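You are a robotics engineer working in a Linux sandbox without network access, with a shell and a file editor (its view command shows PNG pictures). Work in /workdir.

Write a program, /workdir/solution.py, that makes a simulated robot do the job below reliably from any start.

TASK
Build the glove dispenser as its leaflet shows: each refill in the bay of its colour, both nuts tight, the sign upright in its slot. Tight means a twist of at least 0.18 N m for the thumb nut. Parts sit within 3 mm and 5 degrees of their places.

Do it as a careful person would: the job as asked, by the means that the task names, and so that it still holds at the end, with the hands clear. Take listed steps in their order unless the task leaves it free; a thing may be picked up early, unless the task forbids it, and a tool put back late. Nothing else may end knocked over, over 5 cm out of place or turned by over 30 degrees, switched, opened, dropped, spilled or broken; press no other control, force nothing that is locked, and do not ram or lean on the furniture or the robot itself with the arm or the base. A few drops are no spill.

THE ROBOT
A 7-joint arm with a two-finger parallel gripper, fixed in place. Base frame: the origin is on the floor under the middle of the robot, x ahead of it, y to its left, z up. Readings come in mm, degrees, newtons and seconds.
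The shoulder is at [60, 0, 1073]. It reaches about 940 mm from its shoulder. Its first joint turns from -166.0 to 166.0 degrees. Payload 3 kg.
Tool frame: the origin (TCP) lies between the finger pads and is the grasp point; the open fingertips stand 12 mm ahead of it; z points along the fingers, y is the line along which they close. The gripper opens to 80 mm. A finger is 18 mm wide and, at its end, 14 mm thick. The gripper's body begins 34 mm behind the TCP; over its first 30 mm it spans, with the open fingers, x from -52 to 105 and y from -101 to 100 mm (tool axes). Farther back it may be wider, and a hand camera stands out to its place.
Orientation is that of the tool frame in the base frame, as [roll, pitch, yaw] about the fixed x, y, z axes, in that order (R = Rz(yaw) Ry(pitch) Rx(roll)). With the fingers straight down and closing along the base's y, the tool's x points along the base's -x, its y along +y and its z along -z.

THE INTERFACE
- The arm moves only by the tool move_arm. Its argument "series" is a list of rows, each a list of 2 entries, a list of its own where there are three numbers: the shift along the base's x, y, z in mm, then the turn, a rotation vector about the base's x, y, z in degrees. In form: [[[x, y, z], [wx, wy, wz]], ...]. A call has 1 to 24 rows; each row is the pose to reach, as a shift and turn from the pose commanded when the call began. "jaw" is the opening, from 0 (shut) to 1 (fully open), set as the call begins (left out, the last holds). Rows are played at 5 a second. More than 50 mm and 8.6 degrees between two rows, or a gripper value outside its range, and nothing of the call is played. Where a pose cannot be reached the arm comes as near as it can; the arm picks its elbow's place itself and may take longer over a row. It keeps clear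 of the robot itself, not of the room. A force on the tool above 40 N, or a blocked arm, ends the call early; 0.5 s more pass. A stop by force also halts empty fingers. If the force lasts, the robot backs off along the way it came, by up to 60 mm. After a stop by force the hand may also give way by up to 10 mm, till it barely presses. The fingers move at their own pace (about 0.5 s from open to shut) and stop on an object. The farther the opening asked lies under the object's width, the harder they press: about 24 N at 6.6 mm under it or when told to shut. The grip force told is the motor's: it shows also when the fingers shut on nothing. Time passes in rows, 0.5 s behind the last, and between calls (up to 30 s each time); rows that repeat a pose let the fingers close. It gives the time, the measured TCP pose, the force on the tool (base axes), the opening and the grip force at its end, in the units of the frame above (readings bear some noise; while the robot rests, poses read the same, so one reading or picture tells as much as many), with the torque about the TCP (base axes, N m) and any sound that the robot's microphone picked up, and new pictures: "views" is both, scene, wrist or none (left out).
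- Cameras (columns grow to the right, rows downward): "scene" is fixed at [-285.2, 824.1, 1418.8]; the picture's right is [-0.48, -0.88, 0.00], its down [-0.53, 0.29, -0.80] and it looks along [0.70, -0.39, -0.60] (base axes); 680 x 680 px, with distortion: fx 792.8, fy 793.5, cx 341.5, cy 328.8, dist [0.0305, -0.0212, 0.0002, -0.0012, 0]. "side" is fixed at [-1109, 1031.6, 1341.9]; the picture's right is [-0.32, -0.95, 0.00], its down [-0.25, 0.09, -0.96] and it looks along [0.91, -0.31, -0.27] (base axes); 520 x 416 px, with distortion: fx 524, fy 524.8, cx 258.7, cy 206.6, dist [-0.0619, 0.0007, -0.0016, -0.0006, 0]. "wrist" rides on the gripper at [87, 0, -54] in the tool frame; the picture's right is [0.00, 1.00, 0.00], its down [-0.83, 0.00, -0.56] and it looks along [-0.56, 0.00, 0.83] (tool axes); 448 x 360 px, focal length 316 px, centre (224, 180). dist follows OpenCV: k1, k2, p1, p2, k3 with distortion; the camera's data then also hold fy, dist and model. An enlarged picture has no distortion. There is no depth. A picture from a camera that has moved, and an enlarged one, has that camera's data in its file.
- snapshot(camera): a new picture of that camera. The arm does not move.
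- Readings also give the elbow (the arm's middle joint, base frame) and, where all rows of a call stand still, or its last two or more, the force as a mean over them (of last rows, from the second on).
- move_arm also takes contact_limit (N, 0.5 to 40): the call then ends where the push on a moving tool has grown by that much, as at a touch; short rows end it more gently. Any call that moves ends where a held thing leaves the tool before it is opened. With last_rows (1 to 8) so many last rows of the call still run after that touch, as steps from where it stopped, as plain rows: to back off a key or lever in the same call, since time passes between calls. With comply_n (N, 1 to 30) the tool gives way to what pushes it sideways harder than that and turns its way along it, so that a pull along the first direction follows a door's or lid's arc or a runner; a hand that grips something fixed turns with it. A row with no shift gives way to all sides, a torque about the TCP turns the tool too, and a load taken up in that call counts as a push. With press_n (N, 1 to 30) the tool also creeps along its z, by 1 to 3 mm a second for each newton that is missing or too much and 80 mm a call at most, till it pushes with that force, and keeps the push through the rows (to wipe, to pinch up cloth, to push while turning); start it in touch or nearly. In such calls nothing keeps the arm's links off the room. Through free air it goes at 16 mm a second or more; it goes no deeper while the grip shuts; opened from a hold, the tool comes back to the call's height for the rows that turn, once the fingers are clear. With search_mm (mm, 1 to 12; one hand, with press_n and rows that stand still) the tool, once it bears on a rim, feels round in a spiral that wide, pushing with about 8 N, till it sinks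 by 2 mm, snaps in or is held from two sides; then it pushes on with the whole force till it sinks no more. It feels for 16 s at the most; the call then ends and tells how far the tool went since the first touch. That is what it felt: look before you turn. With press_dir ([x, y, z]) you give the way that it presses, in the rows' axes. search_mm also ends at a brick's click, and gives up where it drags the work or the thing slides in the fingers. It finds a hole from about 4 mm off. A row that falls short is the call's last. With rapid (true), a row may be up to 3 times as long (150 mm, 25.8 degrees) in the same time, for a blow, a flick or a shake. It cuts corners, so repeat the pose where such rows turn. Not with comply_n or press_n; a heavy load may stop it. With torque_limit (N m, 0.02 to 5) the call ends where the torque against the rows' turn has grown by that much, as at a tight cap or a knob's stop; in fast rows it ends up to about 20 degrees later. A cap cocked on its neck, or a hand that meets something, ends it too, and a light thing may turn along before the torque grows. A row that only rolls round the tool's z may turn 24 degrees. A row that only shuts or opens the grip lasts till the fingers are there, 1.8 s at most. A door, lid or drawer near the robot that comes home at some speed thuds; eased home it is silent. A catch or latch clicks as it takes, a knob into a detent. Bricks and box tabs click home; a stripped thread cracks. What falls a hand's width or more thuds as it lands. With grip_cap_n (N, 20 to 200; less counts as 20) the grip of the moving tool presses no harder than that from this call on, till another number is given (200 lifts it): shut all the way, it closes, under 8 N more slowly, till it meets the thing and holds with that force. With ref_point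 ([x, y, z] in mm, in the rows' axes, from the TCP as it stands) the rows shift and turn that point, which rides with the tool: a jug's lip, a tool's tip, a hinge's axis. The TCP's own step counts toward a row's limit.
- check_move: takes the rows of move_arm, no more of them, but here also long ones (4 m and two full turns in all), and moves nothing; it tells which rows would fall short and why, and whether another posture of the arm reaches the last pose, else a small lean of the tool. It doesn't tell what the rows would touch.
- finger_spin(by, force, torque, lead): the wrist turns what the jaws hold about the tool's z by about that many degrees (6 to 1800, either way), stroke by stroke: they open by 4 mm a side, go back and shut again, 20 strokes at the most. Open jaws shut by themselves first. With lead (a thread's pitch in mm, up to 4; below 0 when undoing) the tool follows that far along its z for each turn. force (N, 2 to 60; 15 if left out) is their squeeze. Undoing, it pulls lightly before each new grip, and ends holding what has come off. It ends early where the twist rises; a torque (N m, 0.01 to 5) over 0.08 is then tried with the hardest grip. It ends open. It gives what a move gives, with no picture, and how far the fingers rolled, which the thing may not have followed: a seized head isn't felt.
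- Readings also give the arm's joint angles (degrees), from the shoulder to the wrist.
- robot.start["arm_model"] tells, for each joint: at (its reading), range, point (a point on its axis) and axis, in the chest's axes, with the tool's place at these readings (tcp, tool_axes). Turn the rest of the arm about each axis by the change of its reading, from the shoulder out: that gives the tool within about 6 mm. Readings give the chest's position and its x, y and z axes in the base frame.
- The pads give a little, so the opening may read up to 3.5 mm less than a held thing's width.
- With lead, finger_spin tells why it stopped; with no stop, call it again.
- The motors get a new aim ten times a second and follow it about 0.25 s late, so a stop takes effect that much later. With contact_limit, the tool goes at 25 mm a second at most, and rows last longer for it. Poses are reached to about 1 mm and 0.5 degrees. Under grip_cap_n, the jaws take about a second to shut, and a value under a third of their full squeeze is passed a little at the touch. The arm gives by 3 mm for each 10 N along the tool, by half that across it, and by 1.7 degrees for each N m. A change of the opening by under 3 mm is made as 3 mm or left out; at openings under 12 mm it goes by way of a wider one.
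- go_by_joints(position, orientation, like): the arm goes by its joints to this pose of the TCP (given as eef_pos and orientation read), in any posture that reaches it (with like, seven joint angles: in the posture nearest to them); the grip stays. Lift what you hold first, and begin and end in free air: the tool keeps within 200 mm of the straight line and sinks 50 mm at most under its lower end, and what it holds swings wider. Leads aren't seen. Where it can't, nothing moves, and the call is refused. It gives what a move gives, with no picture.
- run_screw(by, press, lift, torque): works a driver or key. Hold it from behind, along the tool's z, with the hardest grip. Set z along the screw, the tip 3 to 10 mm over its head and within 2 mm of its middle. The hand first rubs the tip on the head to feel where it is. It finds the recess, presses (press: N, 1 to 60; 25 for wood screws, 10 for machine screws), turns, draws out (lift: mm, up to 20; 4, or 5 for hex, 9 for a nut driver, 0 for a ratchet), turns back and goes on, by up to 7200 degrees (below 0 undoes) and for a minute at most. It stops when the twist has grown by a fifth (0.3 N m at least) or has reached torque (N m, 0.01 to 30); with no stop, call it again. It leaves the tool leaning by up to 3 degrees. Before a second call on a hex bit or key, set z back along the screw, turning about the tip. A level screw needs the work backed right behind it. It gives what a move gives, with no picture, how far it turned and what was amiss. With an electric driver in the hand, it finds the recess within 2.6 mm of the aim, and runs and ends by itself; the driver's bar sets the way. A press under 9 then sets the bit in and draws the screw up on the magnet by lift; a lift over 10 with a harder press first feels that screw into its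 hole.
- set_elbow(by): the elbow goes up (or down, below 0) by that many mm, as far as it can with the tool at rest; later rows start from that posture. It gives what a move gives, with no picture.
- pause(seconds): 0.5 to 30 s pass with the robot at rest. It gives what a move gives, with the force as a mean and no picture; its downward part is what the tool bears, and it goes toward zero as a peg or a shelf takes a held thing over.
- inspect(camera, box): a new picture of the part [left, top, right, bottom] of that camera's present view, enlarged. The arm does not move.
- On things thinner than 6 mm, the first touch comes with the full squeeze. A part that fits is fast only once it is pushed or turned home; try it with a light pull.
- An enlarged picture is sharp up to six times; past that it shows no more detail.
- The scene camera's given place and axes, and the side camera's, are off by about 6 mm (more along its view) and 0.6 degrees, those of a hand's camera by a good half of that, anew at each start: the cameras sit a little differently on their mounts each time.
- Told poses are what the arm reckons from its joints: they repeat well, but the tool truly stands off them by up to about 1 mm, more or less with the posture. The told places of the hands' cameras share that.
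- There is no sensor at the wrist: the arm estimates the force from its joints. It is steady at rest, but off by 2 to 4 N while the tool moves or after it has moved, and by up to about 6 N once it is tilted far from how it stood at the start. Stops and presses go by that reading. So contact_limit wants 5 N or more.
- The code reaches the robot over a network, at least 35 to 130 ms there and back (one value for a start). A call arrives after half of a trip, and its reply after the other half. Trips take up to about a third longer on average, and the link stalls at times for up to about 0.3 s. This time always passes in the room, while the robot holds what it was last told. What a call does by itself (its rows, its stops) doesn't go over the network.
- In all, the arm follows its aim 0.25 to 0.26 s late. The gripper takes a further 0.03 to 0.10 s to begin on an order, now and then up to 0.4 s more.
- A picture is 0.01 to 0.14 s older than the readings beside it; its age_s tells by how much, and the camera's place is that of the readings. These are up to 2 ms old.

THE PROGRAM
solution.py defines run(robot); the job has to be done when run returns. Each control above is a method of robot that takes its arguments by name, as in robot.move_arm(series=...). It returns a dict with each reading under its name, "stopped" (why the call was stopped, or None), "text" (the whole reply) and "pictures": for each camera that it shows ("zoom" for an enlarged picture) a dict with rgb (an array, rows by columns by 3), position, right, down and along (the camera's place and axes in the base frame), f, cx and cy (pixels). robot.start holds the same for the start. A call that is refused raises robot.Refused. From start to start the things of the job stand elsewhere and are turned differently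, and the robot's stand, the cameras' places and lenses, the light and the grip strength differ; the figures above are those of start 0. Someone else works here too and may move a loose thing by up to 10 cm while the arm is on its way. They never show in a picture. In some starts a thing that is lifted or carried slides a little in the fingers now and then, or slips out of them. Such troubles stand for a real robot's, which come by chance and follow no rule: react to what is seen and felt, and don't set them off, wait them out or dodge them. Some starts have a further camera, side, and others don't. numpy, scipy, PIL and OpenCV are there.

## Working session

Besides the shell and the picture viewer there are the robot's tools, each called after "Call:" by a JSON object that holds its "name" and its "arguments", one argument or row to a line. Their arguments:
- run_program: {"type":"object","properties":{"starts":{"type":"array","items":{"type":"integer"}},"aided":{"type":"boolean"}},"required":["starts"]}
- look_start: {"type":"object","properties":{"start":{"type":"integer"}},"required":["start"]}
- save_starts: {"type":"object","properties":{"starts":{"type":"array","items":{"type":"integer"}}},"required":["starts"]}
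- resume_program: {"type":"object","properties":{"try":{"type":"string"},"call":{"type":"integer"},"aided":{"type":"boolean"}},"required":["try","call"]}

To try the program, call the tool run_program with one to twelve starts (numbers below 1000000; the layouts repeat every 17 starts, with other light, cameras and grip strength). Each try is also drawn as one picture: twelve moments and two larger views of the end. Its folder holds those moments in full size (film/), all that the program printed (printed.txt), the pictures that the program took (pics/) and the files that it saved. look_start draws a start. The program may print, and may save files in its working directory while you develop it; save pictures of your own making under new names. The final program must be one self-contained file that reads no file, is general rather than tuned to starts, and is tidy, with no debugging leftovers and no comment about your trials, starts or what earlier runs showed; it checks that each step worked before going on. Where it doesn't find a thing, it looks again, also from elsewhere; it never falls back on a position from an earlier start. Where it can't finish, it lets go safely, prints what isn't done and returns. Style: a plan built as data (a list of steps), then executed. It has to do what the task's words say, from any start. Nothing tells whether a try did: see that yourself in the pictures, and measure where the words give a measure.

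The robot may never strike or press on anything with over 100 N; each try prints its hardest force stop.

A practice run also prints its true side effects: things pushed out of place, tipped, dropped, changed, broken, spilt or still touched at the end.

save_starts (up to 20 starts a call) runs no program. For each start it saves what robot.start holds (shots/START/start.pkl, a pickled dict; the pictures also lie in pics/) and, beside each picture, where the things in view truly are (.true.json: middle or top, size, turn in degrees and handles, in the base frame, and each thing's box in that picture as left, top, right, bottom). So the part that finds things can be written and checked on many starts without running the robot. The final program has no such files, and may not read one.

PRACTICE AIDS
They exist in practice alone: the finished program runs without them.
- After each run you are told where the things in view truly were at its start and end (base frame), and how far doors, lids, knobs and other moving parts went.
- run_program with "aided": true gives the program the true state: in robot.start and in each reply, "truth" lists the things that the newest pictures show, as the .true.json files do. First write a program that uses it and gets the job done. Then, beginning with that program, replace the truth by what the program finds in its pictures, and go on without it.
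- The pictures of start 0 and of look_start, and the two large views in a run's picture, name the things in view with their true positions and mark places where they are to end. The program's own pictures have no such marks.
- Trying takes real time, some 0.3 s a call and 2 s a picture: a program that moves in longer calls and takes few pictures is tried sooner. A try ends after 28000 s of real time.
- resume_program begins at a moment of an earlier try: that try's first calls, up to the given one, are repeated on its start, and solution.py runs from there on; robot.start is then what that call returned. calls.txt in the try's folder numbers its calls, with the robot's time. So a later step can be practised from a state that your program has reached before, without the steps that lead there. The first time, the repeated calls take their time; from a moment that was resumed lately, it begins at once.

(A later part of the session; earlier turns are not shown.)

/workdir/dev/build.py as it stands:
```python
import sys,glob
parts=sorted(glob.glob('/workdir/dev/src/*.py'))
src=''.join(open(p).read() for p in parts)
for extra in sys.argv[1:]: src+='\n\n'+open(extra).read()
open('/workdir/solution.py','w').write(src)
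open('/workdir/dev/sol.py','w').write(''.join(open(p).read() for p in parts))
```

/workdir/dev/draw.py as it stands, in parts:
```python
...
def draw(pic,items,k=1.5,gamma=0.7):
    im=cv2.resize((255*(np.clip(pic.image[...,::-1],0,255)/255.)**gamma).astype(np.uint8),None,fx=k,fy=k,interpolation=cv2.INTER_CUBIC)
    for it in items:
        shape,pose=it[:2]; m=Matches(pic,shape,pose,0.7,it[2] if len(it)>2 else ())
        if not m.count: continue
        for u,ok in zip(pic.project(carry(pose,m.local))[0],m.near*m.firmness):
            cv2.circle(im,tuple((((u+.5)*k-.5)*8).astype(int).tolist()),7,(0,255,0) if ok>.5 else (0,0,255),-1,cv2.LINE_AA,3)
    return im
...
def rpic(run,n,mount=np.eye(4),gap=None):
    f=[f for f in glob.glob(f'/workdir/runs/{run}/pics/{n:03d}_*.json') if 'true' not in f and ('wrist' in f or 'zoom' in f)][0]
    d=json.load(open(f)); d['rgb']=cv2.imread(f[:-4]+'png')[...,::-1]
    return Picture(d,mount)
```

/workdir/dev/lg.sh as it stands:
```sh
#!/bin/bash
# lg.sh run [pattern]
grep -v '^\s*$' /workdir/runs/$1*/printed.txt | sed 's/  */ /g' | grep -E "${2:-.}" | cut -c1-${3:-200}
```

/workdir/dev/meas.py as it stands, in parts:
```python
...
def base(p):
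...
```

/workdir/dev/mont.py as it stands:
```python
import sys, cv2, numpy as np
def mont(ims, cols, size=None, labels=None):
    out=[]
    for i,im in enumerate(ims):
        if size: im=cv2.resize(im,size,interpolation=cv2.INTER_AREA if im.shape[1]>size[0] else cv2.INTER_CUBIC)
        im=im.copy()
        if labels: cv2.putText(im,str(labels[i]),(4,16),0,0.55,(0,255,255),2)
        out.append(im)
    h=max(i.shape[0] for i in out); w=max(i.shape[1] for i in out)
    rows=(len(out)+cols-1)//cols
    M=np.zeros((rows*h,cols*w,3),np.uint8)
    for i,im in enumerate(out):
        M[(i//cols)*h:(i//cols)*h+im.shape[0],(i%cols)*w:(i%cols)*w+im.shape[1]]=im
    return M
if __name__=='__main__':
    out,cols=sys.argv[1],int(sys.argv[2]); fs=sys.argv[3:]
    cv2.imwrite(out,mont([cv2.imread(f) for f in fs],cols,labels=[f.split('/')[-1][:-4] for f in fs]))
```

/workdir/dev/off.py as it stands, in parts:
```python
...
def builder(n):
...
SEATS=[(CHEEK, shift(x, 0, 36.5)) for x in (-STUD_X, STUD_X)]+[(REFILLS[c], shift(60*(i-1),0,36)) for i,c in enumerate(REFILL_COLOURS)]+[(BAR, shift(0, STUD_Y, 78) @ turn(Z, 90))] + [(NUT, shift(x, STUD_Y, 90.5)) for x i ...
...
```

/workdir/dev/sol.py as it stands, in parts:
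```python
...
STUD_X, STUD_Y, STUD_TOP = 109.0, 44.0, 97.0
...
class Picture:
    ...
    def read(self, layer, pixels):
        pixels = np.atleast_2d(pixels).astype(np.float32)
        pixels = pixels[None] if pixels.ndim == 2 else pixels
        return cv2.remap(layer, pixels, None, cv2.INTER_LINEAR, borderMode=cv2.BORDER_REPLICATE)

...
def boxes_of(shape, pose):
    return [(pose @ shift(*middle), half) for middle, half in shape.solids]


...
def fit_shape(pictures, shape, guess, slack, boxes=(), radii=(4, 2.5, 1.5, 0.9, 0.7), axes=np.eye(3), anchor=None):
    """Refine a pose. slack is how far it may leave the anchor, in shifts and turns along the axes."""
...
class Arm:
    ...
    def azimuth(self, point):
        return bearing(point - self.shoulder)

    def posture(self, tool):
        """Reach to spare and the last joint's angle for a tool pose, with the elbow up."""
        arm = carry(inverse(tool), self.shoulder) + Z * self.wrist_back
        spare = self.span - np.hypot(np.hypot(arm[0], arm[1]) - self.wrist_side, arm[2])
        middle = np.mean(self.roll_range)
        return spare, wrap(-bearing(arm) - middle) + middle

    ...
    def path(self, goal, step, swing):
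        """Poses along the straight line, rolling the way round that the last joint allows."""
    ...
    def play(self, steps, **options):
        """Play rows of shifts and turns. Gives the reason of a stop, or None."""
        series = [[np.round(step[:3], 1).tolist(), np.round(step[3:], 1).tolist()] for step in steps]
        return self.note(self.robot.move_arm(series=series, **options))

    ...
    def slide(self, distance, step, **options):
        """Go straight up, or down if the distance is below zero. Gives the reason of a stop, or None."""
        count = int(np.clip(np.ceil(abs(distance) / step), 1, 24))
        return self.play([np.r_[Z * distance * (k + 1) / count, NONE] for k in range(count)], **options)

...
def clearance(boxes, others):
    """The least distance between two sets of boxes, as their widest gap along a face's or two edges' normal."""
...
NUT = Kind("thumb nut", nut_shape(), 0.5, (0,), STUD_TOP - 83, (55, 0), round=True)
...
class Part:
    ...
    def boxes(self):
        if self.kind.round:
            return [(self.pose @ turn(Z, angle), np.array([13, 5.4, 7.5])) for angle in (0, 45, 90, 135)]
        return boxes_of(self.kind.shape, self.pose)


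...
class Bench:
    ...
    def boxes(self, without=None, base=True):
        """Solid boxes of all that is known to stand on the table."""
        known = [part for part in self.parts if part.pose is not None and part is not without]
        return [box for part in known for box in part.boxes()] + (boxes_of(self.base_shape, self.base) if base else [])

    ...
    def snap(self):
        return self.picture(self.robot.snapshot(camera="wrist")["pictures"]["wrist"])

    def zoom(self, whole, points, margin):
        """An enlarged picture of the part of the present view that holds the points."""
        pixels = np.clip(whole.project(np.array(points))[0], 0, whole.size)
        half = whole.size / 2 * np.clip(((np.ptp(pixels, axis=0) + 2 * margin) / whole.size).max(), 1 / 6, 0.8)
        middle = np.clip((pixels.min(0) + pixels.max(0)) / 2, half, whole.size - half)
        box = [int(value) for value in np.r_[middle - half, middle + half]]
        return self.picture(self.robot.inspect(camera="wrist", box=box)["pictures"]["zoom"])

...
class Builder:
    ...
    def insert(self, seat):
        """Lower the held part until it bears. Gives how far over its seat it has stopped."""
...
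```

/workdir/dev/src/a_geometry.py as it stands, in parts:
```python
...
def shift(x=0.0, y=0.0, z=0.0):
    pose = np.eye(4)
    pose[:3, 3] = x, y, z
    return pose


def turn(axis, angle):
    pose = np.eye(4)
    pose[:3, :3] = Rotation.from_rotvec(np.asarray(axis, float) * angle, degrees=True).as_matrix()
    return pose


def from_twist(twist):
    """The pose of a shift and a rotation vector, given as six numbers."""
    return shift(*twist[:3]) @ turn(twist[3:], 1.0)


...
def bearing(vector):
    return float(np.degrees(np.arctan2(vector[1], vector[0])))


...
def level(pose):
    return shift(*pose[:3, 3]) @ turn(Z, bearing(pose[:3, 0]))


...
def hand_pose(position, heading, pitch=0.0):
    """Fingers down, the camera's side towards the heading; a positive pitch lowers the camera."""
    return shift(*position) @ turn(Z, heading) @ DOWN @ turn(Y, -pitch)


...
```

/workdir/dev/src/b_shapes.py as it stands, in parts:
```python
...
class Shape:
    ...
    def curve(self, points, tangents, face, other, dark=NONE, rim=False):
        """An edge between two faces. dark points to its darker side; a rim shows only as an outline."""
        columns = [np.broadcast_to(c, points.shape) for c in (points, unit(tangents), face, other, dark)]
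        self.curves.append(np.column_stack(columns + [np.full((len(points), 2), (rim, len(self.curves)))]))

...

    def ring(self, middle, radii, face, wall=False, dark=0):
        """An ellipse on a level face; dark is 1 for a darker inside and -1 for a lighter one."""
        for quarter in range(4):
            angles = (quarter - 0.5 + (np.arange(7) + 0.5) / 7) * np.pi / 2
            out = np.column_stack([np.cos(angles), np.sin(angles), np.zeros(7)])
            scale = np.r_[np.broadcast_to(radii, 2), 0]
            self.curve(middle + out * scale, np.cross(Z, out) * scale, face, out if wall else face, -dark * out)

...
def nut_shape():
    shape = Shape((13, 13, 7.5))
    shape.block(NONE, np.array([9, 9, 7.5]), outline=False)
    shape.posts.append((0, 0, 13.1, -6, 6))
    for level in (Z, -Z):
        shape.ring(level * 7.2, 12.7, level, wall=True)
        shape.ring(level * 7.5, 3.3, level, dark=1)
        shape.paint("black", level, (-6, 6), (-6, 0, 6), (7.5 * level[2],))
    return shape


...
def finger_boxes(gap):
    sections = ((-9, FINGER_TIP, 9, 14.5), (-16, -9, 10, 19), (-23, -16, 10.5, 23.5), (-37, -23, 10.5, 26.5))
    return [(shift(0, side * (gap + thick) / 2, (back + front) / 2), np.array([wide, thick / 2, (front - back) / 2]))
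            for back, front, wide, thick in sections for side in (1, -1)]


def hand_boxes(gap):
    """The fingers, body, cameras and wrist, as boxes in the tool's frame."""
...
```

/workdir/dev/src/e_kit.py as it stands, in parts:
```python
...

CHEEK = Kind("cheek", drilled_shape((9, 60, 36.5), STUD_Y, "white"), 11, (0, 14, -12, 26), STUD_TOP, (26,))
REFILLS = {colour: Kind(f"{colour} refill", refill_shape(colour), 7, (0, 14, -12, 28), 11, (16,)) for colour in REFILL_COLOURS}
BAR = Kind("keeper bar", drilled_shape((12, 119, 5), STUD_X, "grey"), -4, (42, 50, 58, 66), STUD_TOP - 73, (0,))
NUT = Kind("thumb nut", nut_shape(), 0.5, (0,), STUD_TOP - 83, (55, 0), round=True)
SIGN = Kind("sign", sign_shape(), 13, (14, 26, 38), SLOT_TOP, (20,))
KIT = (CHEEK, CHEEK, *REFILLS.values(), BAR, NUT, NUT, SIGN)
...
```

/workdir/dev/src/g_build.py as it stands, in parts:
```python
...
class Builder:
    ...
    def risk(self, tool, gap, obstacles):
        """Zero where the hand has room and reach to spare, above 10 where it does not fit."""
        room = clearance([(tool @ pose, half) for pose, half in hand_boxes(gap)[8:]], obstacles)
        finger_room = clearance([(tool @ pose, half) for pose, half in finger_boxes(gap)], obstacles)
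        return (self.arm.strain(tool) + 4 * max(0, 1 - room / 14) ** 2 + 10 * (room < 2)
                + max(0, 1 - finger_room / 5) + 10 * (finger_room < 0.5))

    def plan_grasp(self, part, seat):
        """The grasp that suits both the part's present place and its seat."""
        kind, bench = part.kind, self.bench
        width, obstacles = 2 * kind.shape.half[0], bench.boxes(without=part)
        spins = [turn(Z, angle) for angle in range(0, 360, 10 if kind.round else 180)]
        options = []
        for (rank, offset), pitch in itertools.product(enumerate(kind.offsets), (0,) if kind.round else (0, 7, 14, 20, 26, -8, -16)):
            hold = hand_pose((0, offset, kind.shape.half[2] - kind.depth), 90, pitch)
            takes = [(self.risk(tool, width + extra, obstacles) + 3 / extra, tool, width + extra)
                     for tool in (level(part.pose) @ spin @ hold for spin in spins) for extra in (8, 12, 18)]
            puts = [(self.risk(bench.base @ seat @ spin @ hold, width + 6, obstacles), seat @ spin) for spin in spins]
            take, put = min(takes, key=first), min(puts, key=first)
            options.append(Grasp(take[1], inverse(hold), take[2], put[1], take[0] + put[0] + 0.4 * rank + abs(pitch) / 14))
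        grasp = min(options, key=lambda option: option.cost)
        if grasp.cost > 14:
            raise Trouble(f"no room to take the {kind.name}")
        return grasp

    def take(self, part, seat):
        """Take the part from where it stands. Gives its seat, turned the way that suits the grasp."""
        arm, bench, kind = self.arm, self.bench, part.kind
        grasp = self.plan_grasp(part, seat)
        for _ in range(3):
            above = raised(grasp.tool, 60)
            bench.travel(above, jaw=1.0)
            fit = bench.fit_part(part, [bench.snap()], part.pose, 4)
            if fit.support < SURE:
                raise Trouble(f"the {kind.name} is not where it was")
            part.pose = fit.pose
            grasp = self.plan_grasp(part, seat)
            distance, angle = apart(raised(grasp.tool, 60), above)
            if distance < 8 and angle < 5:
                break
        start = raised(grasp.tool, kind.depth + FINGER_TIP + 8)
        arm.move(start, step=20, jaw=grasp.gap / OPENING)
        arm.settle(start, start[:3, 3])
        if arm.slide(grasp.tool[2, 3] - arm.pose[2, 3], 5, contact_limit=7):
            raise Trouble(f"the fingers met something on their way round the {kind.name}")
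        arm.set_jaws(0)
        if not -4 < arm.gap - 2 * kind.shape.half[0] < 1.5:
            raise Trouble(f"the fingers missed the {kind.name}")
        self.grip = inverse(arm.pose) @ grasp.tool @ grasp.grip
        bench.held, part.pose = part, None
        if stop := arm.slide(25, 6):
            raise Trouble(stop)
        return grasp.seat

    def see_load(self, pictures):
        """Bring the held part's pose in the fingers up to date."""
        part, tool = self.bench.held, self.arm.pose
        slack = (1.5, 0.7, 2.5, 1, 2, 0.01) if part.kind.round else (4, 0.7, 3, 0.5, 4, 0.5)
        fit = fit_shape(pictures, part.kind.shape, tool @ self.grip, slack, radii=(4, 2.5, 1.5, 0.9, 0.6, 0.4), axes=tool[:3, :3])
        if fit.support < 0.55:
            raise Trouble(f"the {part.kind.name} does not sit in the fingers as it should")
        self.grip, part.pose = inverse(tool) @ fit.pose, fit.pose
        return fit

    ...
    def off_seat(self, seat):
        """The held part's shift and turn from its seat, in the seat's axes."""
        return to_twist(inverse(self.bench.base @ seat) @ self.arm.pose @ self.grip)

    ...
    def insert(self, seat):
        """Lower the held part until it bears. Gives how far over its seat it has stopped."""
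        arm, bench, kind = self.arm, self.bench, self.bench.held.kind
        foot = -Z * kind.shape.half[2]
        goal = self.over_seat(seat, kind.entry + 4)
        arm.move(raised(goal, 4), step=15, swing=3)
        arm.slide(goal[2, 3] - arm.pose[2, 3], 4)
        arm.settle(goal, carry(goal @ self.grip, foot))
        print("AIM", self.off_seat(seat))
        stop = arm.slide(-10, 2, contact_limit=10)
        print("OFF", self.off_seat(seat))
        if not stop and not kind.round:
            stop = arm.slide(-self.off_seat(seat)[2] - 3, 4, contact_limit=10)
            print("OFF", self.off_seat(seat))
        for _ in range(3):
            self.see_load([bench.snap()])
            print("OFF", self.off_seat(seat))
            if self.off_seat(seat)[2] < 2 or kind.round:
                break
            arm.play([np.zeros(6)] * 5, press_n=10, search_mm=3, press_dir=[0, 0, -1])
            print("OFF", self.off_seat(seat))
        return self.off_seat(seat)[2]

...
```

```bash
cd /workdir && python - <<'EOF'
def sub(f,a,b,n=1):
    s=open(f).read(); assert a in s,(f,a); open(f,'w').write(s.replace(a,b,n))
f='dev/src/b_shapes.py'
sub(f,'''    def ring(self, middle, radii, face, wall=False, dark=0):
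        """An ellipse on a level face; dark is 1 for a darker inside and -1 for a lighter one."""''','''    def ring(self, middle, radii, up, slopes=(0, 0), dark=0):
        """A level ellipse between two sloping faces; dark is 1 for a darker inside and -1 for a lighter one."""''')
sub(f,"            self.curve(middle + out * scale, np.cross(Z, out) * scale, face, out if wall else face, -dark * out)",
"""            faces = [up * np.cos(slope) + out * np.sin(slope) for slope in np.radians(slopes)]
            self.curve(middle + out * scale, np.cross(Z, out) * scale, *faces, -dark * out)""")
sub(f,"""        shape.ring(level * 7.2, 12.7, level, wall=True)
        shape.ring(level * 7.5, 3.3, level, dark=1)""","""        shape.ring(level * 6.9, 13.0, level, (45, 90))
        shape.ring(level * 7.5, 12.4, level, (0, 45))
        shape.ring(level * 7.5, 3.37, level, dark=1)""")
sub(f,"shape.posts.append((0, 0, 13.1, -6, 6))","shape.posts.append((0, 0, 13.2, -6, 6))")
EOF
python dev/build.py; cat > dev/v9.py <<'EOF'
import sys; sys.path.insert(0,'dev')
from off import *
M=from_twist([1.5,2.03,1.52,0.26,0.11,-0.1])
rng=np.random.default_rng(0); ims=[]
for n in (80,84,87,90,93,98,101,104,108,112):
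    z=rpic('015_start0',n,M); w=rpic('015_start0',n-1,M)
    g=shift(625.6,248.2,730.5)
    if n>=101: g=shift(626,249.6,730.5+3*(n==104))
    R=[fit_shape([w,z],NUT.shape,g@shift(*rng.normal(0,1,3)),(5,5,5,1,1,.01),radii=(4, 2.5, 1.5, 0.9, 0.6, 0.4)) for _ in range(4)]
    f=fit_shape([w],NUT.shape,g,(5,5,5,1,1,.01))
    print(n,*[f"{r.pose[:3,3]} {r.support:.2f}" for r in R+[f]])
    ims.append(draw(z,[(NUT.shape,R[0].pose)],1))
cv2.imwrite('v/a.png',mont([ims[i] for i in (0,4,7)],3))
for n,idx in ((1,2),(8,2),(0,5),(11,5)):
    b=builder(n); be=b.bench
    for kind,seat in SEATS[:idx]:
        p=[p for p in be.parts if p.kind is kind and p.seat is None][0]; p.seat=seat; p.pose=be.base@seat
    kind,seat=SEATS[idx]; part=[p for p in be.parts if p.kind is kind][0]; obs=be.boxes(without=part); W=2*kind.shape.half[0]
    print('layout',n,kind.name,part.pose[:3,3],bearing(part.pose[:3,1]),b.arm.azimuth(part.pose[:3,3]))
    for off in kind.offsets[::3]:
      for pitch in (0,14,26,-16):
        hold=hand_pose((0,off,kind.shape.half[2]-kind.depth),90,pitch); o=[]
        for P in (part.pose,be.base@seat):
          for sp in (0,180):
            t=P@turn(Z,sp)@hold
            o.append("sp%4.0f q%5.0f h%4.0f f%4.1f"%(*b.arm.posture(t),clearance([(t@p,h) for p,h in hand_boxes(W+8)[8:]],obs),clearance([(t@p,h) for p,h in finger_boxes(W+8)],obs)))
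        print(off,pitch,' | '.join(o))
EOF
python dev/v9.py
```

```text
80 [625.52 248.14 731.37] 0.83 [625.52 248.15 731.39] 0.83 [625.56 248.12 731.29] 0.83 [625.52 248.14 731.38] 0.83 [625.12 248.28 732.2 ] 0.77
84 [624.23 248.8  732.41] 0.76 [624.25 248.8  732.4 ] 0.75 [624.35 248.77 732.2 ] 0.75 [624.26 248.79 732.36] 0.75 [623.73 248.71 732.28] 0.76
87 [624.88 248.1  731.3 ] 0.84 [624.8  248.12 731.39] 0.84 [624.69 248.16 731.55] 0.84 [624.78 248.13 731.41] 0.84 [624.82 248.11 731.9 ] 0.85
90 [625.48 247.99 730.91] 0.70 [626.15 247.97 730.23] 0.70 [626.24 247.96 730.15] 0.71 [626.05 248.   730.34] 0.70 [624.59 248.1  730.92] 0.86
93 [625.47 248.31 730.72] 0.86 [625.17 248.39 730.99] 0.86 [625.21 248.39 730.96] 0.86 [625.26 248.37 730.91] 0.86 [625.48 248.49 730.27] 0.84
98 [626.44 248.07 730.02] 0.89 [626.47 248.06 730.01] 0.89 [626.45 248.06 730.02] 0.89 [626.42 248.07 730.03] 0.89 [626.48 248.03 730.03] 0.87
101 [625.8  249.74 730.56] 0.92 [625.79 249.75 730.57] 0.92 [625.79 249.75 730.57] 0.92 [625.81 249.74 730.56] 0.92 [625.99 249.69 730.43] 0.89
104 [626.02 249.5  733.62] 0.83 [626.02 249.5  733.62] 0.83 [626.02 249.5  733.62] 0.83 [626.01 249.5  733.63] 0.83 [625.93 249.51 733.62] 0.82
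108 [626.6  249.55 730.15] 0.90 [626.56 249.55 730.17] 0.91 [626.59 249.55 730.16] 0.91 [626.44 249.56 730.24] 0.91 [626.82 249.47 730.01] 0.92
112 [625.66 249.65 731.03] 0.76 [625.66 249.66 731.02] 0.75 [625.68 249.65 731.01] 0.75 [625.45 249.75 731.31] 0.77 [625.74 249.35 729.95] 0.88
layout 1 blue refill [ 52. 834. 760.] 43.0 90.53571572389401
0 0 sp -31 q -132 h  28 f 2.8 | sp -31 q   48 h  28 f 2.8 | sp 196 q  119 h  21 f 1.0 | sp 196 q  -61 h  21 f 1.0
0 14 sp -66 q -135 h  22 f 2.8 | sp  -1 q   52 h  22 f 2.8 | sp 170 q  124 h  12 f-1.7 | sp 216 q  -67 h  21 f-1.7
0 26 sp -98 q -136 h  15 f 2.8 | sp  18 q   58 h  15 f 2.8 | sp 144 q  126 h   3 f-3.0 | sp 227 q  -75 h  14 f-3.0
0 -16 sp   2 q -127 h  21 f 2.8 | sp -71 q   45 h  21 f 2.8 | sp 218 q  112 h  20 f-2.1 | sp 166 q  -56 h  10 f-2.1
28 0 sp -50 q -134 h  28 f 2.8 | sp -12 q   49 h  28 f 2.8 | sp 181 q  122 h   3 f 1.0 | sp 209 q  -63 h  27 f 1.0
28 14 sp -86 q -136 h  22 f 2.8 | sp  16 q   54 h  22 f 2.8 | sp 154 q  126 h  -0 f-3.6 | sp 227 q  -70 h  21 f-1.7
28 26 sp-119 q -137 h  15 f 2.8 | sp  35 q   60 h  15 f 2.8 | sp 127 q  128 h  -2 f-3.6 | sp 237 q  -77 h  14 f-3.0
28 -16 sp -16 q -129 h  21 f 2.8 | sp -51 q   46 h  21 f 2.8 | sp 206 q  114 h   8 f-2.1 | sp 181 q  -58 h  20 f-2.1
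layout 8 blue refill [378. 776. 760.] 43.0 67.72280718726303
0 0 sp -35 q -155 h  28 f 2.8 | sp -35 q   25 h  28 f 2.8 | sp 255 q  109 h  21 f 1.0 | sp 255 q  -71 h  21 f 1.0
0 14 sp -82 q -157 h  22 f 2.8 | sp   4 q   28 h  22 f 2.8 | sp 236 q  115 h  12 f-1.7 | sp 267 q  -78 h  21 f-1.7
0 26 sp-125 q -157 h  15 f 2.8 | sp  31 q   32 h  15 f 2.8 | sp 217 q  119 h   3 f-3.0 | sp 273 q  -85 h  14 f-3.0
0 -16 sp   9 q -152 h  21 f 2.8 | sp -89 q   23 h  21 f 2.8 | sp 269 q  101 h  20 f-2.1 | sp 233 q  -64 h  10 f-2.1
28 0 sp -61 q -156 h  28 f 2.8 | sp -10 q   26 h  28 f 2.8 | sp 245 q  112 h   3 f 1.0 | sp 263 q  -73 h  27 f 1.0
28 14 sp-108 q -157 h  22 f 2.8 | sp  29 q   29 h  22 f 2.8 | sp 225 q  118 h  -0 f-3.6 | sp 274 q  -81 h  21 f-1.7
28 26 sp-150 q -157 h  15 f 2.8 | sp  55 q   33 h  16 f 2.8 | sp 203 q  121 h  -2 f-3.6 | sp 277 q  -88 h  14 f-3.0
28 -16 sp -16 q -153 h  21 f 2.8 | sp -63 q   24 h  21 f 2.8 | sp 261 q  104 h   8 f-2.1 | sp 244 q  -67 h  20 f-2.1
layout 0 keeper bar [622. 351. 729.] -143.0 31.98980448940846
42 0 sp 171 q   -5 h  -4 f30.0 | sp  90 q -185 h -10 f30.0 | sp 145 q  102 h  24 f 3.0 | sp 158 q  -85 h  24 f 3.0
42 14 sp 210 q   -6 h  -6 f30.0 | sp  41 q -184 h -10 f30.0 | sp 133 q  107 h   9 f 1.2 | sp 159 q  -91 h   9 f 1.2
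42 26 sp 231 q   -8 h  -8 f30.0 | sp  -5 q -184 h -10 f30.0 | sp 119 q  110 h  11 f 0.3 | sp 157 q  -96 h  11 f 0.3
42 -16 sp 116 q   -5 h -10 f30.0 | sp 134 q -186 h -10 f30.0 | sp 154 q   95 h  30 f 1.9 | sp 150 q  -79 h  30 f 1.9
66 0 sp 195 q   -6 h  -7 f30.0 | sp  66 q -185 h -10 f30.0 | sp 140 q  104 h  25 f 3.0 | sp 159 q  -87 h  25 f 3.0
66 14 sp 232 q   -7 h  -8 f30.0 | sp  17 q -184 h -10 f30.0 | sp 126 q  109 h  19 f 1.2 | sp 159 q  -93 h  19 f 1.2
66 26 sp 253 q   -8 h -10 f30.0 | sp -29 q -184 h -10 f30.0 | sp 111 q  112 h  12 f 0.3 | sp 155 q  -97 h  12 f 0.3
66 -16 sp 139 q   -5 h  -6 f30.0 | sp 111 q -185 h -10 f30.0 | sp 150 q   98 h  30 f 1.0 | sp 153 q  -81 h  30 f 1.0
layout 11 keeper bar [479. 406. 729.] -141.00000000000003 44.097232128233195
42 0 sp 248 q    5 h   1 f30.0 | sp 167 q -175 h -11 f30.0 | sp 129 q  115 h  24 f 3.0 | sp 160 q  -72 h  24 f 3.0
42 14 sp 284 q    7 h   0 f30.0 | sp 119 q -176 h -11 f30.0 | sp 106 q  119 h   9 f 1.2 | sp 173 q  -77 h   9 f 1.2
42 26 sp 303 q    9 h   0 f30.0 | sp  73 q -176 h -11 f30.0 | sp  83 q  121 h  11 f 0.3 | sp 179 q  -83 h  11 f 0.3
42 -16 sp 194 q    5 h -11 f30.0 | sp 210 q -174 h -11 f30.0 | sp 149 q  109 h  30 f 1.9 | sp 139 q  -67 h  30 f 1.9
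66 0 sp 271 q    6 h   0 f30.0 | sp 144 q -175 h -11 f30.0 | sp 118 q  117 h  25 f 3.0 | sp 167 q  -74 h  25 f 3.0
66 14 sp 307 q    7 h   0 f30.0 | sp  95 q -176 h -11 f30.0 | sp  94 q  121 h  19 f 1.2 | sp 178 q  -80 h  19 f 1.2
66 26 sp 324 q    9 h   0 f30.0 | sp  50 q -176 h -11 f30.0 | sp  70 q  123 h  12 f 0.3 | sp 184 q  -85 h  12 f 0.3
66 -16 sp 217 q    5 h  -0 f30.0 | sp 187 q -174 h -11 f30.0 | sp 140 q  111 h  30 f 1.0 | sp 148 q  -68 h  30 f 1.0
```

```bash
cd /workdir && python - <<'EOF'
def sub(f,a,b,n=1):
    s=open(f).read(); assert a in s,(f,a); open(f,'w').write(s.replace(a,b,n))
f='dev/src/e_kit.py'
sub(f,"(0, 14, -12, 26), STUD_TOP, (26,))","(0, 14, 26, 38), STUD_TOP, (21,))")
sub(f,"7, (0, 14, -12, 28), 11, (16,))","4.5, (0, 14, 28, 40), 11, (0,))")
sub(f,"SLOT_TOP, (20,))","SLOT_TOP, (0,))")
f='dev/src/g_build.py'
sub(f,"""            hold = hand_pose((0, offset, kind.shape.half[2] - kind.depth), 90, pitch)
            takes = [(self.risk(tool, width + extra, obstacles) + 3 / extra, tool, width + extra)
                     for tool in (level(part.pose) @ spin @ hold for spin in spins) for extra in (8, 12, 18)]
""","""            hold = hand_pose((0, offset, kind.shape.half[2] - kind.depth + abs(pitch) / 6), 90, pitch)
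            approaches = [(level(part.pose) @ spin @ shift(side) @ hold, width + extra + 2 * abs(side), 3 / extra + abs(side) / 8)
                          for spin in spins for side in sides for extra in (8, 12, 18)]
            takes = [(self.risk(tool, gap, obstacles) + cost, tool, gap) for tool, gap, cost in approaches]
""")
sub(f,"        options = []\n","        sides = (0, 6, -6, 12, -12, 18, -18) if kind is BAR else (0,)\n        options = []\n")
sub(f,"fit = fit_shape(pictures, part.kind.shape, tool @ self.grip, slack, radii=","fit = fit_shape(pictures, part.kind.shape, tool @ self.grip, slack, boxes_of(self.bench.base_shape, self.bench.base), radii=")
sub(f,"""        for _ in range(3):
            self.see_load([bench.snap()])
            print("OFF", self.off_seat(seat))
            if self.off_seat(seat)[2] < 2 or kind.round:
                break
            arm.play([np.zeros(6)] * 5, press_n=10, search_mm=3, press_dir=[0, 0, -1])
            print("OFF", self.off_seat(seat))
""","""        for _ in range(3):
            self.see_load([bench.snap()])
            print("OFF", self.off_seat(seat))
            if self.off_seat(seat)[2] < 2 or kind.round:
                break
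            arm.play([np.zeros(6)] * 5, press_n=10, search_mm=3, press_dir=[0, 0, -1])
            print("OFF", self.off_seat(seat))
            if self.off_seat(seat)[2] > 1:
                arm.slide(-self.off_seat(seat)[2] - 3, 3, contact_limit=10)
""")
sub(f,"""                print("OFF", self.off_seat(seat))
                if "twist" in""","""                print("OFF", self.off_seat(seat)); bench.zoom(bench.snap(), [self.arm.pose[:3, 3]], 70)
                if "twist" in""")
EOF
python dev/build.py dev/dbg.py; time python dev/off.py
```

```text
0 che 0.2/0/-0 | che 0.6/0/-0 | blu 1.9/14/7 | gre 1.3/14/-0 | ora 0.7/-0/-0 | kee 3.3/50/-0 | thu 0.4/0/-0 | thu 1.5/0/-0 | sig 0.2/14/-0
1 che 0.7/0/7 | che 0.7/0/7 | blu 3.4/28/20 | gre 1.4/0/7 | ora 0.7/-0/-0 | kee 1.0/50/-0 | thu 0.4/0/-0 | thu 1.8/0/-0 | sig 0.2/14/-0
2 che 0.2/0/-0 | che 0.7/0/7 | blu 2.1/-0/14 | gre 1.3/14/-0 | ora 0.7/-0/-0 | kee 2.1/50/-0 | thu 0.4/0/-0 | thu 1.6/0/-0 | sig 0.2/14/-0
3 che 0.2/0/-0 | che 0.3/0/-0 | blu 0.9/-0/-0 | gre 0.9/-0/-0 | ora 0.7/-0/-0 | kee 1.0/50/-0 | thu 0.4/0/-0 | thu 1.5/0/-0 | sig 0.2/14/-0
4 che 0.2/0/-0 | che 0.2/0/-0 | blu 0.9/-0/-0 | gre 0.9/-0/-0 | ora 0.7/-0/-0 | kee 1.0/50/-0 | thu 0.4/0/-0 | thu 1.7/0/-0 | sig 0.2/14/-0
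5 che 0.6/0/-0 | che 0.2/0/-0 | blu 1.1/-0/-0 | gre 0.9/-0/-0 | ora 0.7/-0/-0 | kee 1.0/50/-0 | thu 0.9/0/-0 | thu 1.7/0/-0 | sig 0.2/14/-0
6 che 0.2/0/-0 | che 0.5/0/-0 | blu 1.4/0/7 | gre 0.9/-0/-0 | ora 1.5/28/-0 | kee 1.0/50/-0 | thu 0.4/0/-0 | thu 1.6/0/-0 | sig 0.2/14/-0
7 che 0.7/0/7 | che 1.0/0/7 | blu 1.8/14/7 | gre 1.2/-0/-0 | ora 0.7/-0/-0 | kee 1.0/50/-0 | thu 0.4/0/-0 | thu 2.2/0/-0 | sig 0.2/14/-0
8 che 0.7/0/7 | che 0.7/0/7 | blu 2.8/28/14 | gre 2.0/-0/14 | ora 1.2/0/7 | kee 1.0/50/-0 | thu 0.4/0/-0 | thu 1.7/0/-0 | sig 0.2/14/-0
9 che 0.2/0/-0 | che 0.2/0/-0 | blu 0.9/-0/-0 | gre 0.9/-0/-0 | ora 1.1/14/-0 | kee 1.0/50/-0 | thu 0.4/0/-0 | thu 1.7/0/-0 | sig 0.2/14/-0
10 che 0.2/0/-0 | che 0.2/0/-0 | blu 0.9/-0/-0 | gre 0.9/-0/-0 | ora 0.7/-0/-0 | kee 1.0/50/-0 | thu 0.4/0/-0 | thu 1.7/0/-0 | sig 0.2/14/-0
11 che 0.2/0/-0 | che 0.2/0/-0 | blu 1.4/0/7 | gre 0.9/-0/-0 | ora 0.7/-0/-0 | kee 2.5/50/-0 | thu 0.4/0/-0 | thu 1.6/0/-0 | sig 0.2/14/-0
12 che 0.2/0/-0 | che 0.2/0/-0 | blu 2.6/0/-16 | gre 1.0/-0/-0 | ora 0.7/-0/-0 | kee 1.0/50/-0 | thu 0.4/0/-0 | thu 1.8/0/-0 | sig 0.2/14/-0
13 che 0.2/0/-0 | che 0.6/0/-0 | blu 2.4/14/14 | gre 1.6/0/-8 | ora 1.0/-0/-0 | kee 1.2/50/-0 | thu 0.4/0/-0 | thu 1.9/0/-0 | sig 0.2/14/-0
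14 che 0.2/0/-0 | che 0.7/0/7 | blu 1.9/14/7 | gre 0.9/-0/-0 | ora 1.6/28/-0 | kee 1.0/50/-0 | thu 0.4/0/-0 | thu 1.7/0/-0 | sig 0.2/14/-0
15 che 0.7/0/7 | che 0.7/0/7 | blu 0.9/-0/-0 | gre 0.9/-0/-0 | ora 0.7/-0/-0 | kee 1.0/50/-0 | thu 0.4/0/-0 | thu 1.7/0/-0 | sig 0.2/14/-0
16 che 0.3/0/-0 | che 0.7/0/7 | blu 1.6/0/-8 | gre 1.2/-0/-0 | ora 0.7/-0/-0 | kee 1.7/50/-0 | thu 0.4/0/-0 | thu 1.9/0/-0 | sig 1.3/14/14
real	1m38.563s
user	1m38.416s
sys	0m0.156s
```

Call:
{"name": "run_program", "arguments": {
  "starts": [0],
  "aided": true
}}

```text
start 0: the program ran to its end; ended at 243 s after 188 calls; force stops 0; side effects: disp bar is still touched; picture: runs/016_start0/film.png
truly, at the start (base frame, mm): dispenser base middle [435.0, 480.0, 774.0], turned -47.0 degrees; side cheek middle [195.0, 643.0, 760.0], turned -41.0 degrees; side cheek middle [255.0, 591.0, 760.0], turned -41.0 degrees; blue glove refill middle [277.0, 778.0, 760.0], turned -41.0 degrees; green glove refill middle [327.0, 735.0, 760.0], turned -41.0 degrees; orange glove refill middle [377.0, 692.0, 760.0], turned -41.0 degrees; keeper bar middle [622.0, 351.0, 729.0], turned 37.0 degrees; gloves sign middle [730.0, 315.0, 791.0], turned 37.0 degrees; thumb nut middle [626.0, 245.0, 731.0], turned -53.0 degrees; thumb nut middle [578.0, 209.0, 731.0], turned -53.0 degrees
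truly, at the end (base frame, mm): dispenser base middle [435.0, 480.0, 774.0], turned -47.0 degrees; side cheek middle [509.0, 400.0, 768.0], turned 133.0 degrees; side cheek middle [361.0, 560.0, 768.0], turned 132.0 degrees; blue glove refill middle [393.0, 524.0, 768.0], turned -47.0 degrees; green glove refill middle [435.0, 479.0, 768.0], turned -47.0 degrees; orange glove refill middle [476.0, 436.0, 768.0], turned -48.0 degrees; keeper bar middle [466.0, 508.0, 892.0], turned 132.0 degrees; gloves sign middle [730.0, 315.0, 791.0], turned 37.0 degrees; thumb nut middle [627.0, 245.0, 731.0], turned -53.0 degrees; thumb nut middle [578.0, 209.0, 731.0], turned -53.0 degrees; dispenser fittings tray middle [651.0, 313.0, 729.0], turned -53.0 degrees; refill tray middle [276.0, 676.0, 725.0], turned -41.0 degrees; glove dispenser leaflet middle [862.0, 561.0, 853.0], turned -45.0 degrees
truly, parts that move: upper organiser drawer slides from 0 (shut) to 145 (open) mm: 0 at the start, 0 to 0 on the way, 0 at the end; lower organiser drawer slides from 0 (shut) to 145 (open) mm: 0 at the start, 0 to 0 on the way, 0 at the end
                                                                                                                                                                                                                                                                                                                                                                                                                                                                                                                                                                                                                                                                                                                                                                                                                                                                                                                                                                                                                                                                                                                                                                                                                                                                                                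                                                                                                                                                                                                                                                                                                                                                                                                                                                                                                                                                                                                                                                                                                                                                                                                                                                                                                                                                                                                                                                                                                                                                                                                                                                                                                  .
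```

```bash
cd /workdir && dev/lg.sh 016 "AIM|OFF|MOUNT|^> (fit)|^!|height|Trace|Error" 190 | head -42; dev/lg.sh 016 "." 330 | sed -n '/fit keeper/,$p' | grep -E "FIT|AIM|OFF|^> (fit)|^!|TEXT|height|limit|finger|jaw': 0.0|Trace|Error"
```

```text
 MOUNT [ 1.34 2.41 1.53 0.3 0.11 -0.15] BASE [433.93 482.34 730.93] -47.198560441914644
> fit cheek
AIM [ 0.06 -0.27 101.82 0.08 -0.2 -0.09]
OFF [ 0.25 0.05 91.62 0.08 -0.2 -0.09]
OFF [ 0.59 -0.09 0.02 0.08 -0.1 -0.09]
OFF [ 0.26 0.19 -0.19 -0.01 -0.18 0. ]
cheek height -0.1904177502922444
> fit cheek
AIM [ -0.27 -0.02 101.54 0.05 0.25 -0.07]
OFF [ 0.4 0.24 91.44 0.05 0.25 -0.07]
OFF [-0.54 0.47 -0.16 0.15 0.14 -0.07]
OFF [-0.53 0.49 -0.26 -0.14 0.11 -0.03]
cheek height -0.2553095936523526
> fit blue refill
AIM [ 0.41 -0.01 15.01 -0.13 0.09 -0.14]
OFF [ 0.17 0.04 5.11 -0.13 0.29 0.11]
OFF [ 0.01 -0.09 0.01 -0.23 -0. 0.08]
OFF [ 0.11 -0.43 -0. -0.13 0.12 0.04]
blue refill height -0.0036298300659467486
> fit green refill
AIM [-0.17 0.1 15.74 -0.01 0.01 0.13]
OFF [-0.58 0.21 5.36 -0.11 0.01 0.13]
OFF [-0.5 -0.34 -0.24 -0.1 -0.09 0.13]
OFF [-0.54 -0.55 0.13 -0.26 0.01 0.27]
green refill height 0.1257487723004722
> fit orange refill
AIM [-0.01 -0.31 14.42 -0.2 -0.14 -0.01]
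OFF [ 0.2 -1.31 9.72 0. -0.14 0.19]
OFF [ 0.35 -3.87 4.82 0.2 -0.14 0.09]
OFF [ 0.64 -1.18 4.56 5.79 -0.09 0.64]
OFF [ 1.31 -4.14 -0.45 -0.11 -0.26 0.85]
OFF [ 0.81 -4.17 -0.15 -0.14 -0.29 0.9 ]
orange refill height -0.1507366732804165
> fit keeper bar
! line_up: the base is not where it was
! fit: the base is not where it was
Traceback (most recent call last):
> fit keeper bar
 FIT47 fit_part<take sup 0.91 col 1.00 seen 0.86 moved [ 2.6 -0.01 0.8 -0.23 -0.04 0.08] at [621.13 355.85 728.63] yaw 126.91 sd [0.19 0.27 0.62 0.4 0.34 0.06]
 FIT48 fit_part<take sup 1.00 col 1.00 seen 0.80 moved [-0.68 0.46 -0.54 0.13 0.02 -0.08] at [621.18 355.03 728.08] yaw 126.83 sd [0.11 0.17 0.78 0.44 0.39 0.08]
 #183 t236 move_a 4 [[-0.0, -0.0, -15.5], [0.0, 0.0, 0.0]] {'contact_limit': 7} -> [592.0, 310.9, 737.3] F[1.4, -0.6, 0.8] g79.9/0.1 q7 -1.3 ez 1245 
 #184 t237 move_a 2 [[0.0, 0.0, 0.0], [0.0, 0.0, 0.0]] {'jaw': 0.0} -> [592.3, 310.9, 737.3] F[0.6, -1.1, 0.0] g23.8/24.6 q7 -1.6 ez 1245 
 FIT49 see_load<line_up sup 0.98 col 1.00 seen 0.43 moved [-0.33 -1.98 0.86 -0.74 -0.01 0.74] at [464.6 511.46 892.13] yaw -137.73 sd [0.24 0.22 1.07 0.5 0.48 0.17]
 FIT50 refit_base<line_up sup 0.37 col 0.56 seen 0.10 moved [-0.38 -0.27 -0.22 0.02 -0.01 0.13] at [432.28 480.35 731.08] yaw -47.98 sd [0.26 0.15 0.42 0.07 0.07 0.12]
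! line_up: the base is not where it was
! fit: the base is not where it was
Traceback (most recent call last):
```

```bash
cd /workdir && dev/lg.sh 016 "." 200 | sed -n '/fit green/,/fit keeper/p' | grep -E "FIT|^> fit"; python - <<'EOF'
import sys; sys.path.insert(0,'dev')
from mont import *
r='runs/016_start0/fit%03d.jpg'
a=[cv2.imread(r%n) for n in (41,50)]
cv2.imwrite('v/a.png',np.vstack([np.hstack(a),cv2.imread(r%43)]))
EOF
```

```text
> fit green refill
 FIT32 fit_part<take sup 1.00 col 0.97 seen 1.00 moved [-0.78 1.19 -0.45 0.18 -0.05 -0.01] at [325.77 737.67 758.4 ] yaw 139.26 sd [0.14 0.12 0.19 0.17 0.18 0.14]
 FIT33 see_load<line_up sup 0.99 col 1.00 seen 0.61 moved [ 1.44 -0.49 0.77 0.15 0.55 -0.24] at [430.18 483.46 923.6 ] yaw 132.52 sd [0.15 0.14 0.2 0.19 0.17 0.18]
 FIT34 refit_base<line_up sup 0.94 col 1.00 seen 0.32 moved [ 1.62 1.05 -0.27 -0.06 -0.03 0.08] at [434.3 482.58 731.24] yaw -47.05 sd [0.07 0.07 0.13 0.07 0.06 0.05]
 FIT35 see_load<line_up sup 1.00 col 1.00 seen 0.61 moved [-0.18 0.4 -0.21 -0.14 0.17 -0.03] at [434.74 483.15 789.47] yaw 133.09 sd [0.13 0.1 0.19 0.13 0.12 0.17]
 FIT36 refit_base<line_up sup 0.94 col 1.00 seen 0.21 moved [-0.4 -0.67 -0.47 -0.06 0.05 -0.08] at [433.55 482.42 730.77] yaw -47.13 sd [0.06 0.06 0.12 0.07 0.06 0.05]
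 FIT37 refine_base<line_up sup 0.73 col 0.50 seen 0.02 moved [-0.02 -0.25 0.12 -0. 0. -0. ] at [433.35 482.27 730.89] yaw -47.13 sd [0.11 0.09 0.32 0.01 0.01 0.01]
 FIT38 see_load<insert sup 0.99 col 1.00 seen 0.53 moved [-0.05 -0.21 0.36 -0.16 0.11 0.14] at [433.99 482.22 767.01] yaw 133.14 sd [0.24 0.16 0.24 0.21 0.27 0.19]
> fit orange refill
 FIT39 fit_part<take sup 1.00 col 0.90 seen 1.00 moved [-0.07 1.68 1.9 -0.04 -0.28 -0.11] at [376. 695.12 759.3 ] yaw 139.31 sd [0.11 0.13 0.16 0.18 0.17 0.13]
 FIT40 see_load<line_up sup 0.98 col 0.98 seen 0.70 moved [ 0.06 1.15 -0.29 0.11 0.43 0.13] at [472.31 437.63 922.2 ] yaw 132.94 sd [0.15 0.11 0.17 0.19 0.2 0.16]
 FIT41 refit_base<line_up sup 1.00 col 0.50 seen 0.05 moved [ 1.9 -2. -0.08 -0.02 -0.01 -0.4 ] at [433.18 479.52 730.8 ] yaw -47.53 sd [0.28 0.46 0.4 0.08 0.08 0.21]
 FIT42 see_load<line_up sup 0.99 col 0.80 seen 0.70 moved [ 0.27 -0.37 0.23 0.13 0.35 -0.06] at [474. 435.43 789.93] yaw 132.48 sd [0.1 0.09 0.16 0.12 0.13 0.16]
 FIT43 refit_base<line_up sup 0.66 col 1.00 seen 0.06 moved [-1.2 0.32 0.48 -0.01 -0. -0.58] at [432.61 480.62 731.28] yaw -48.11 sd [0.48 0.11 0.29 0.08 0.08 0.31]
 FIT44 refine_base<line_up sup 0.69 col 0.50 seen 0.02 moved [ 0.36 -0.16 0.01 -0. 0. 0. ] at [432.73 480.24 731.29] yaw -48.11 sd [0.14 0.12 0.39 0.01 0.01 0.01]
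 FIT45 see_load<insert sup 0.98 col 0.90 seen 0.71 moved [ 0.29 2.69 -0.27 5.59 0.04 0.54] at [473.11 436.83 771.97] yaw 132.53 sd [0.12 0.11 0.17 0.17 0.16 0.16]
 FIT46 see_load<insert sup 0.90 col 0.90 seen 0.71 moved [-0.5 -0.03 0.3 -0.03 -0.02 0.04] at [475.24 438.95 767.27] yaw 132.79 sd [0.13 0.12 0.13 0.18 0.18 0.14]
> fit keeper bar
```

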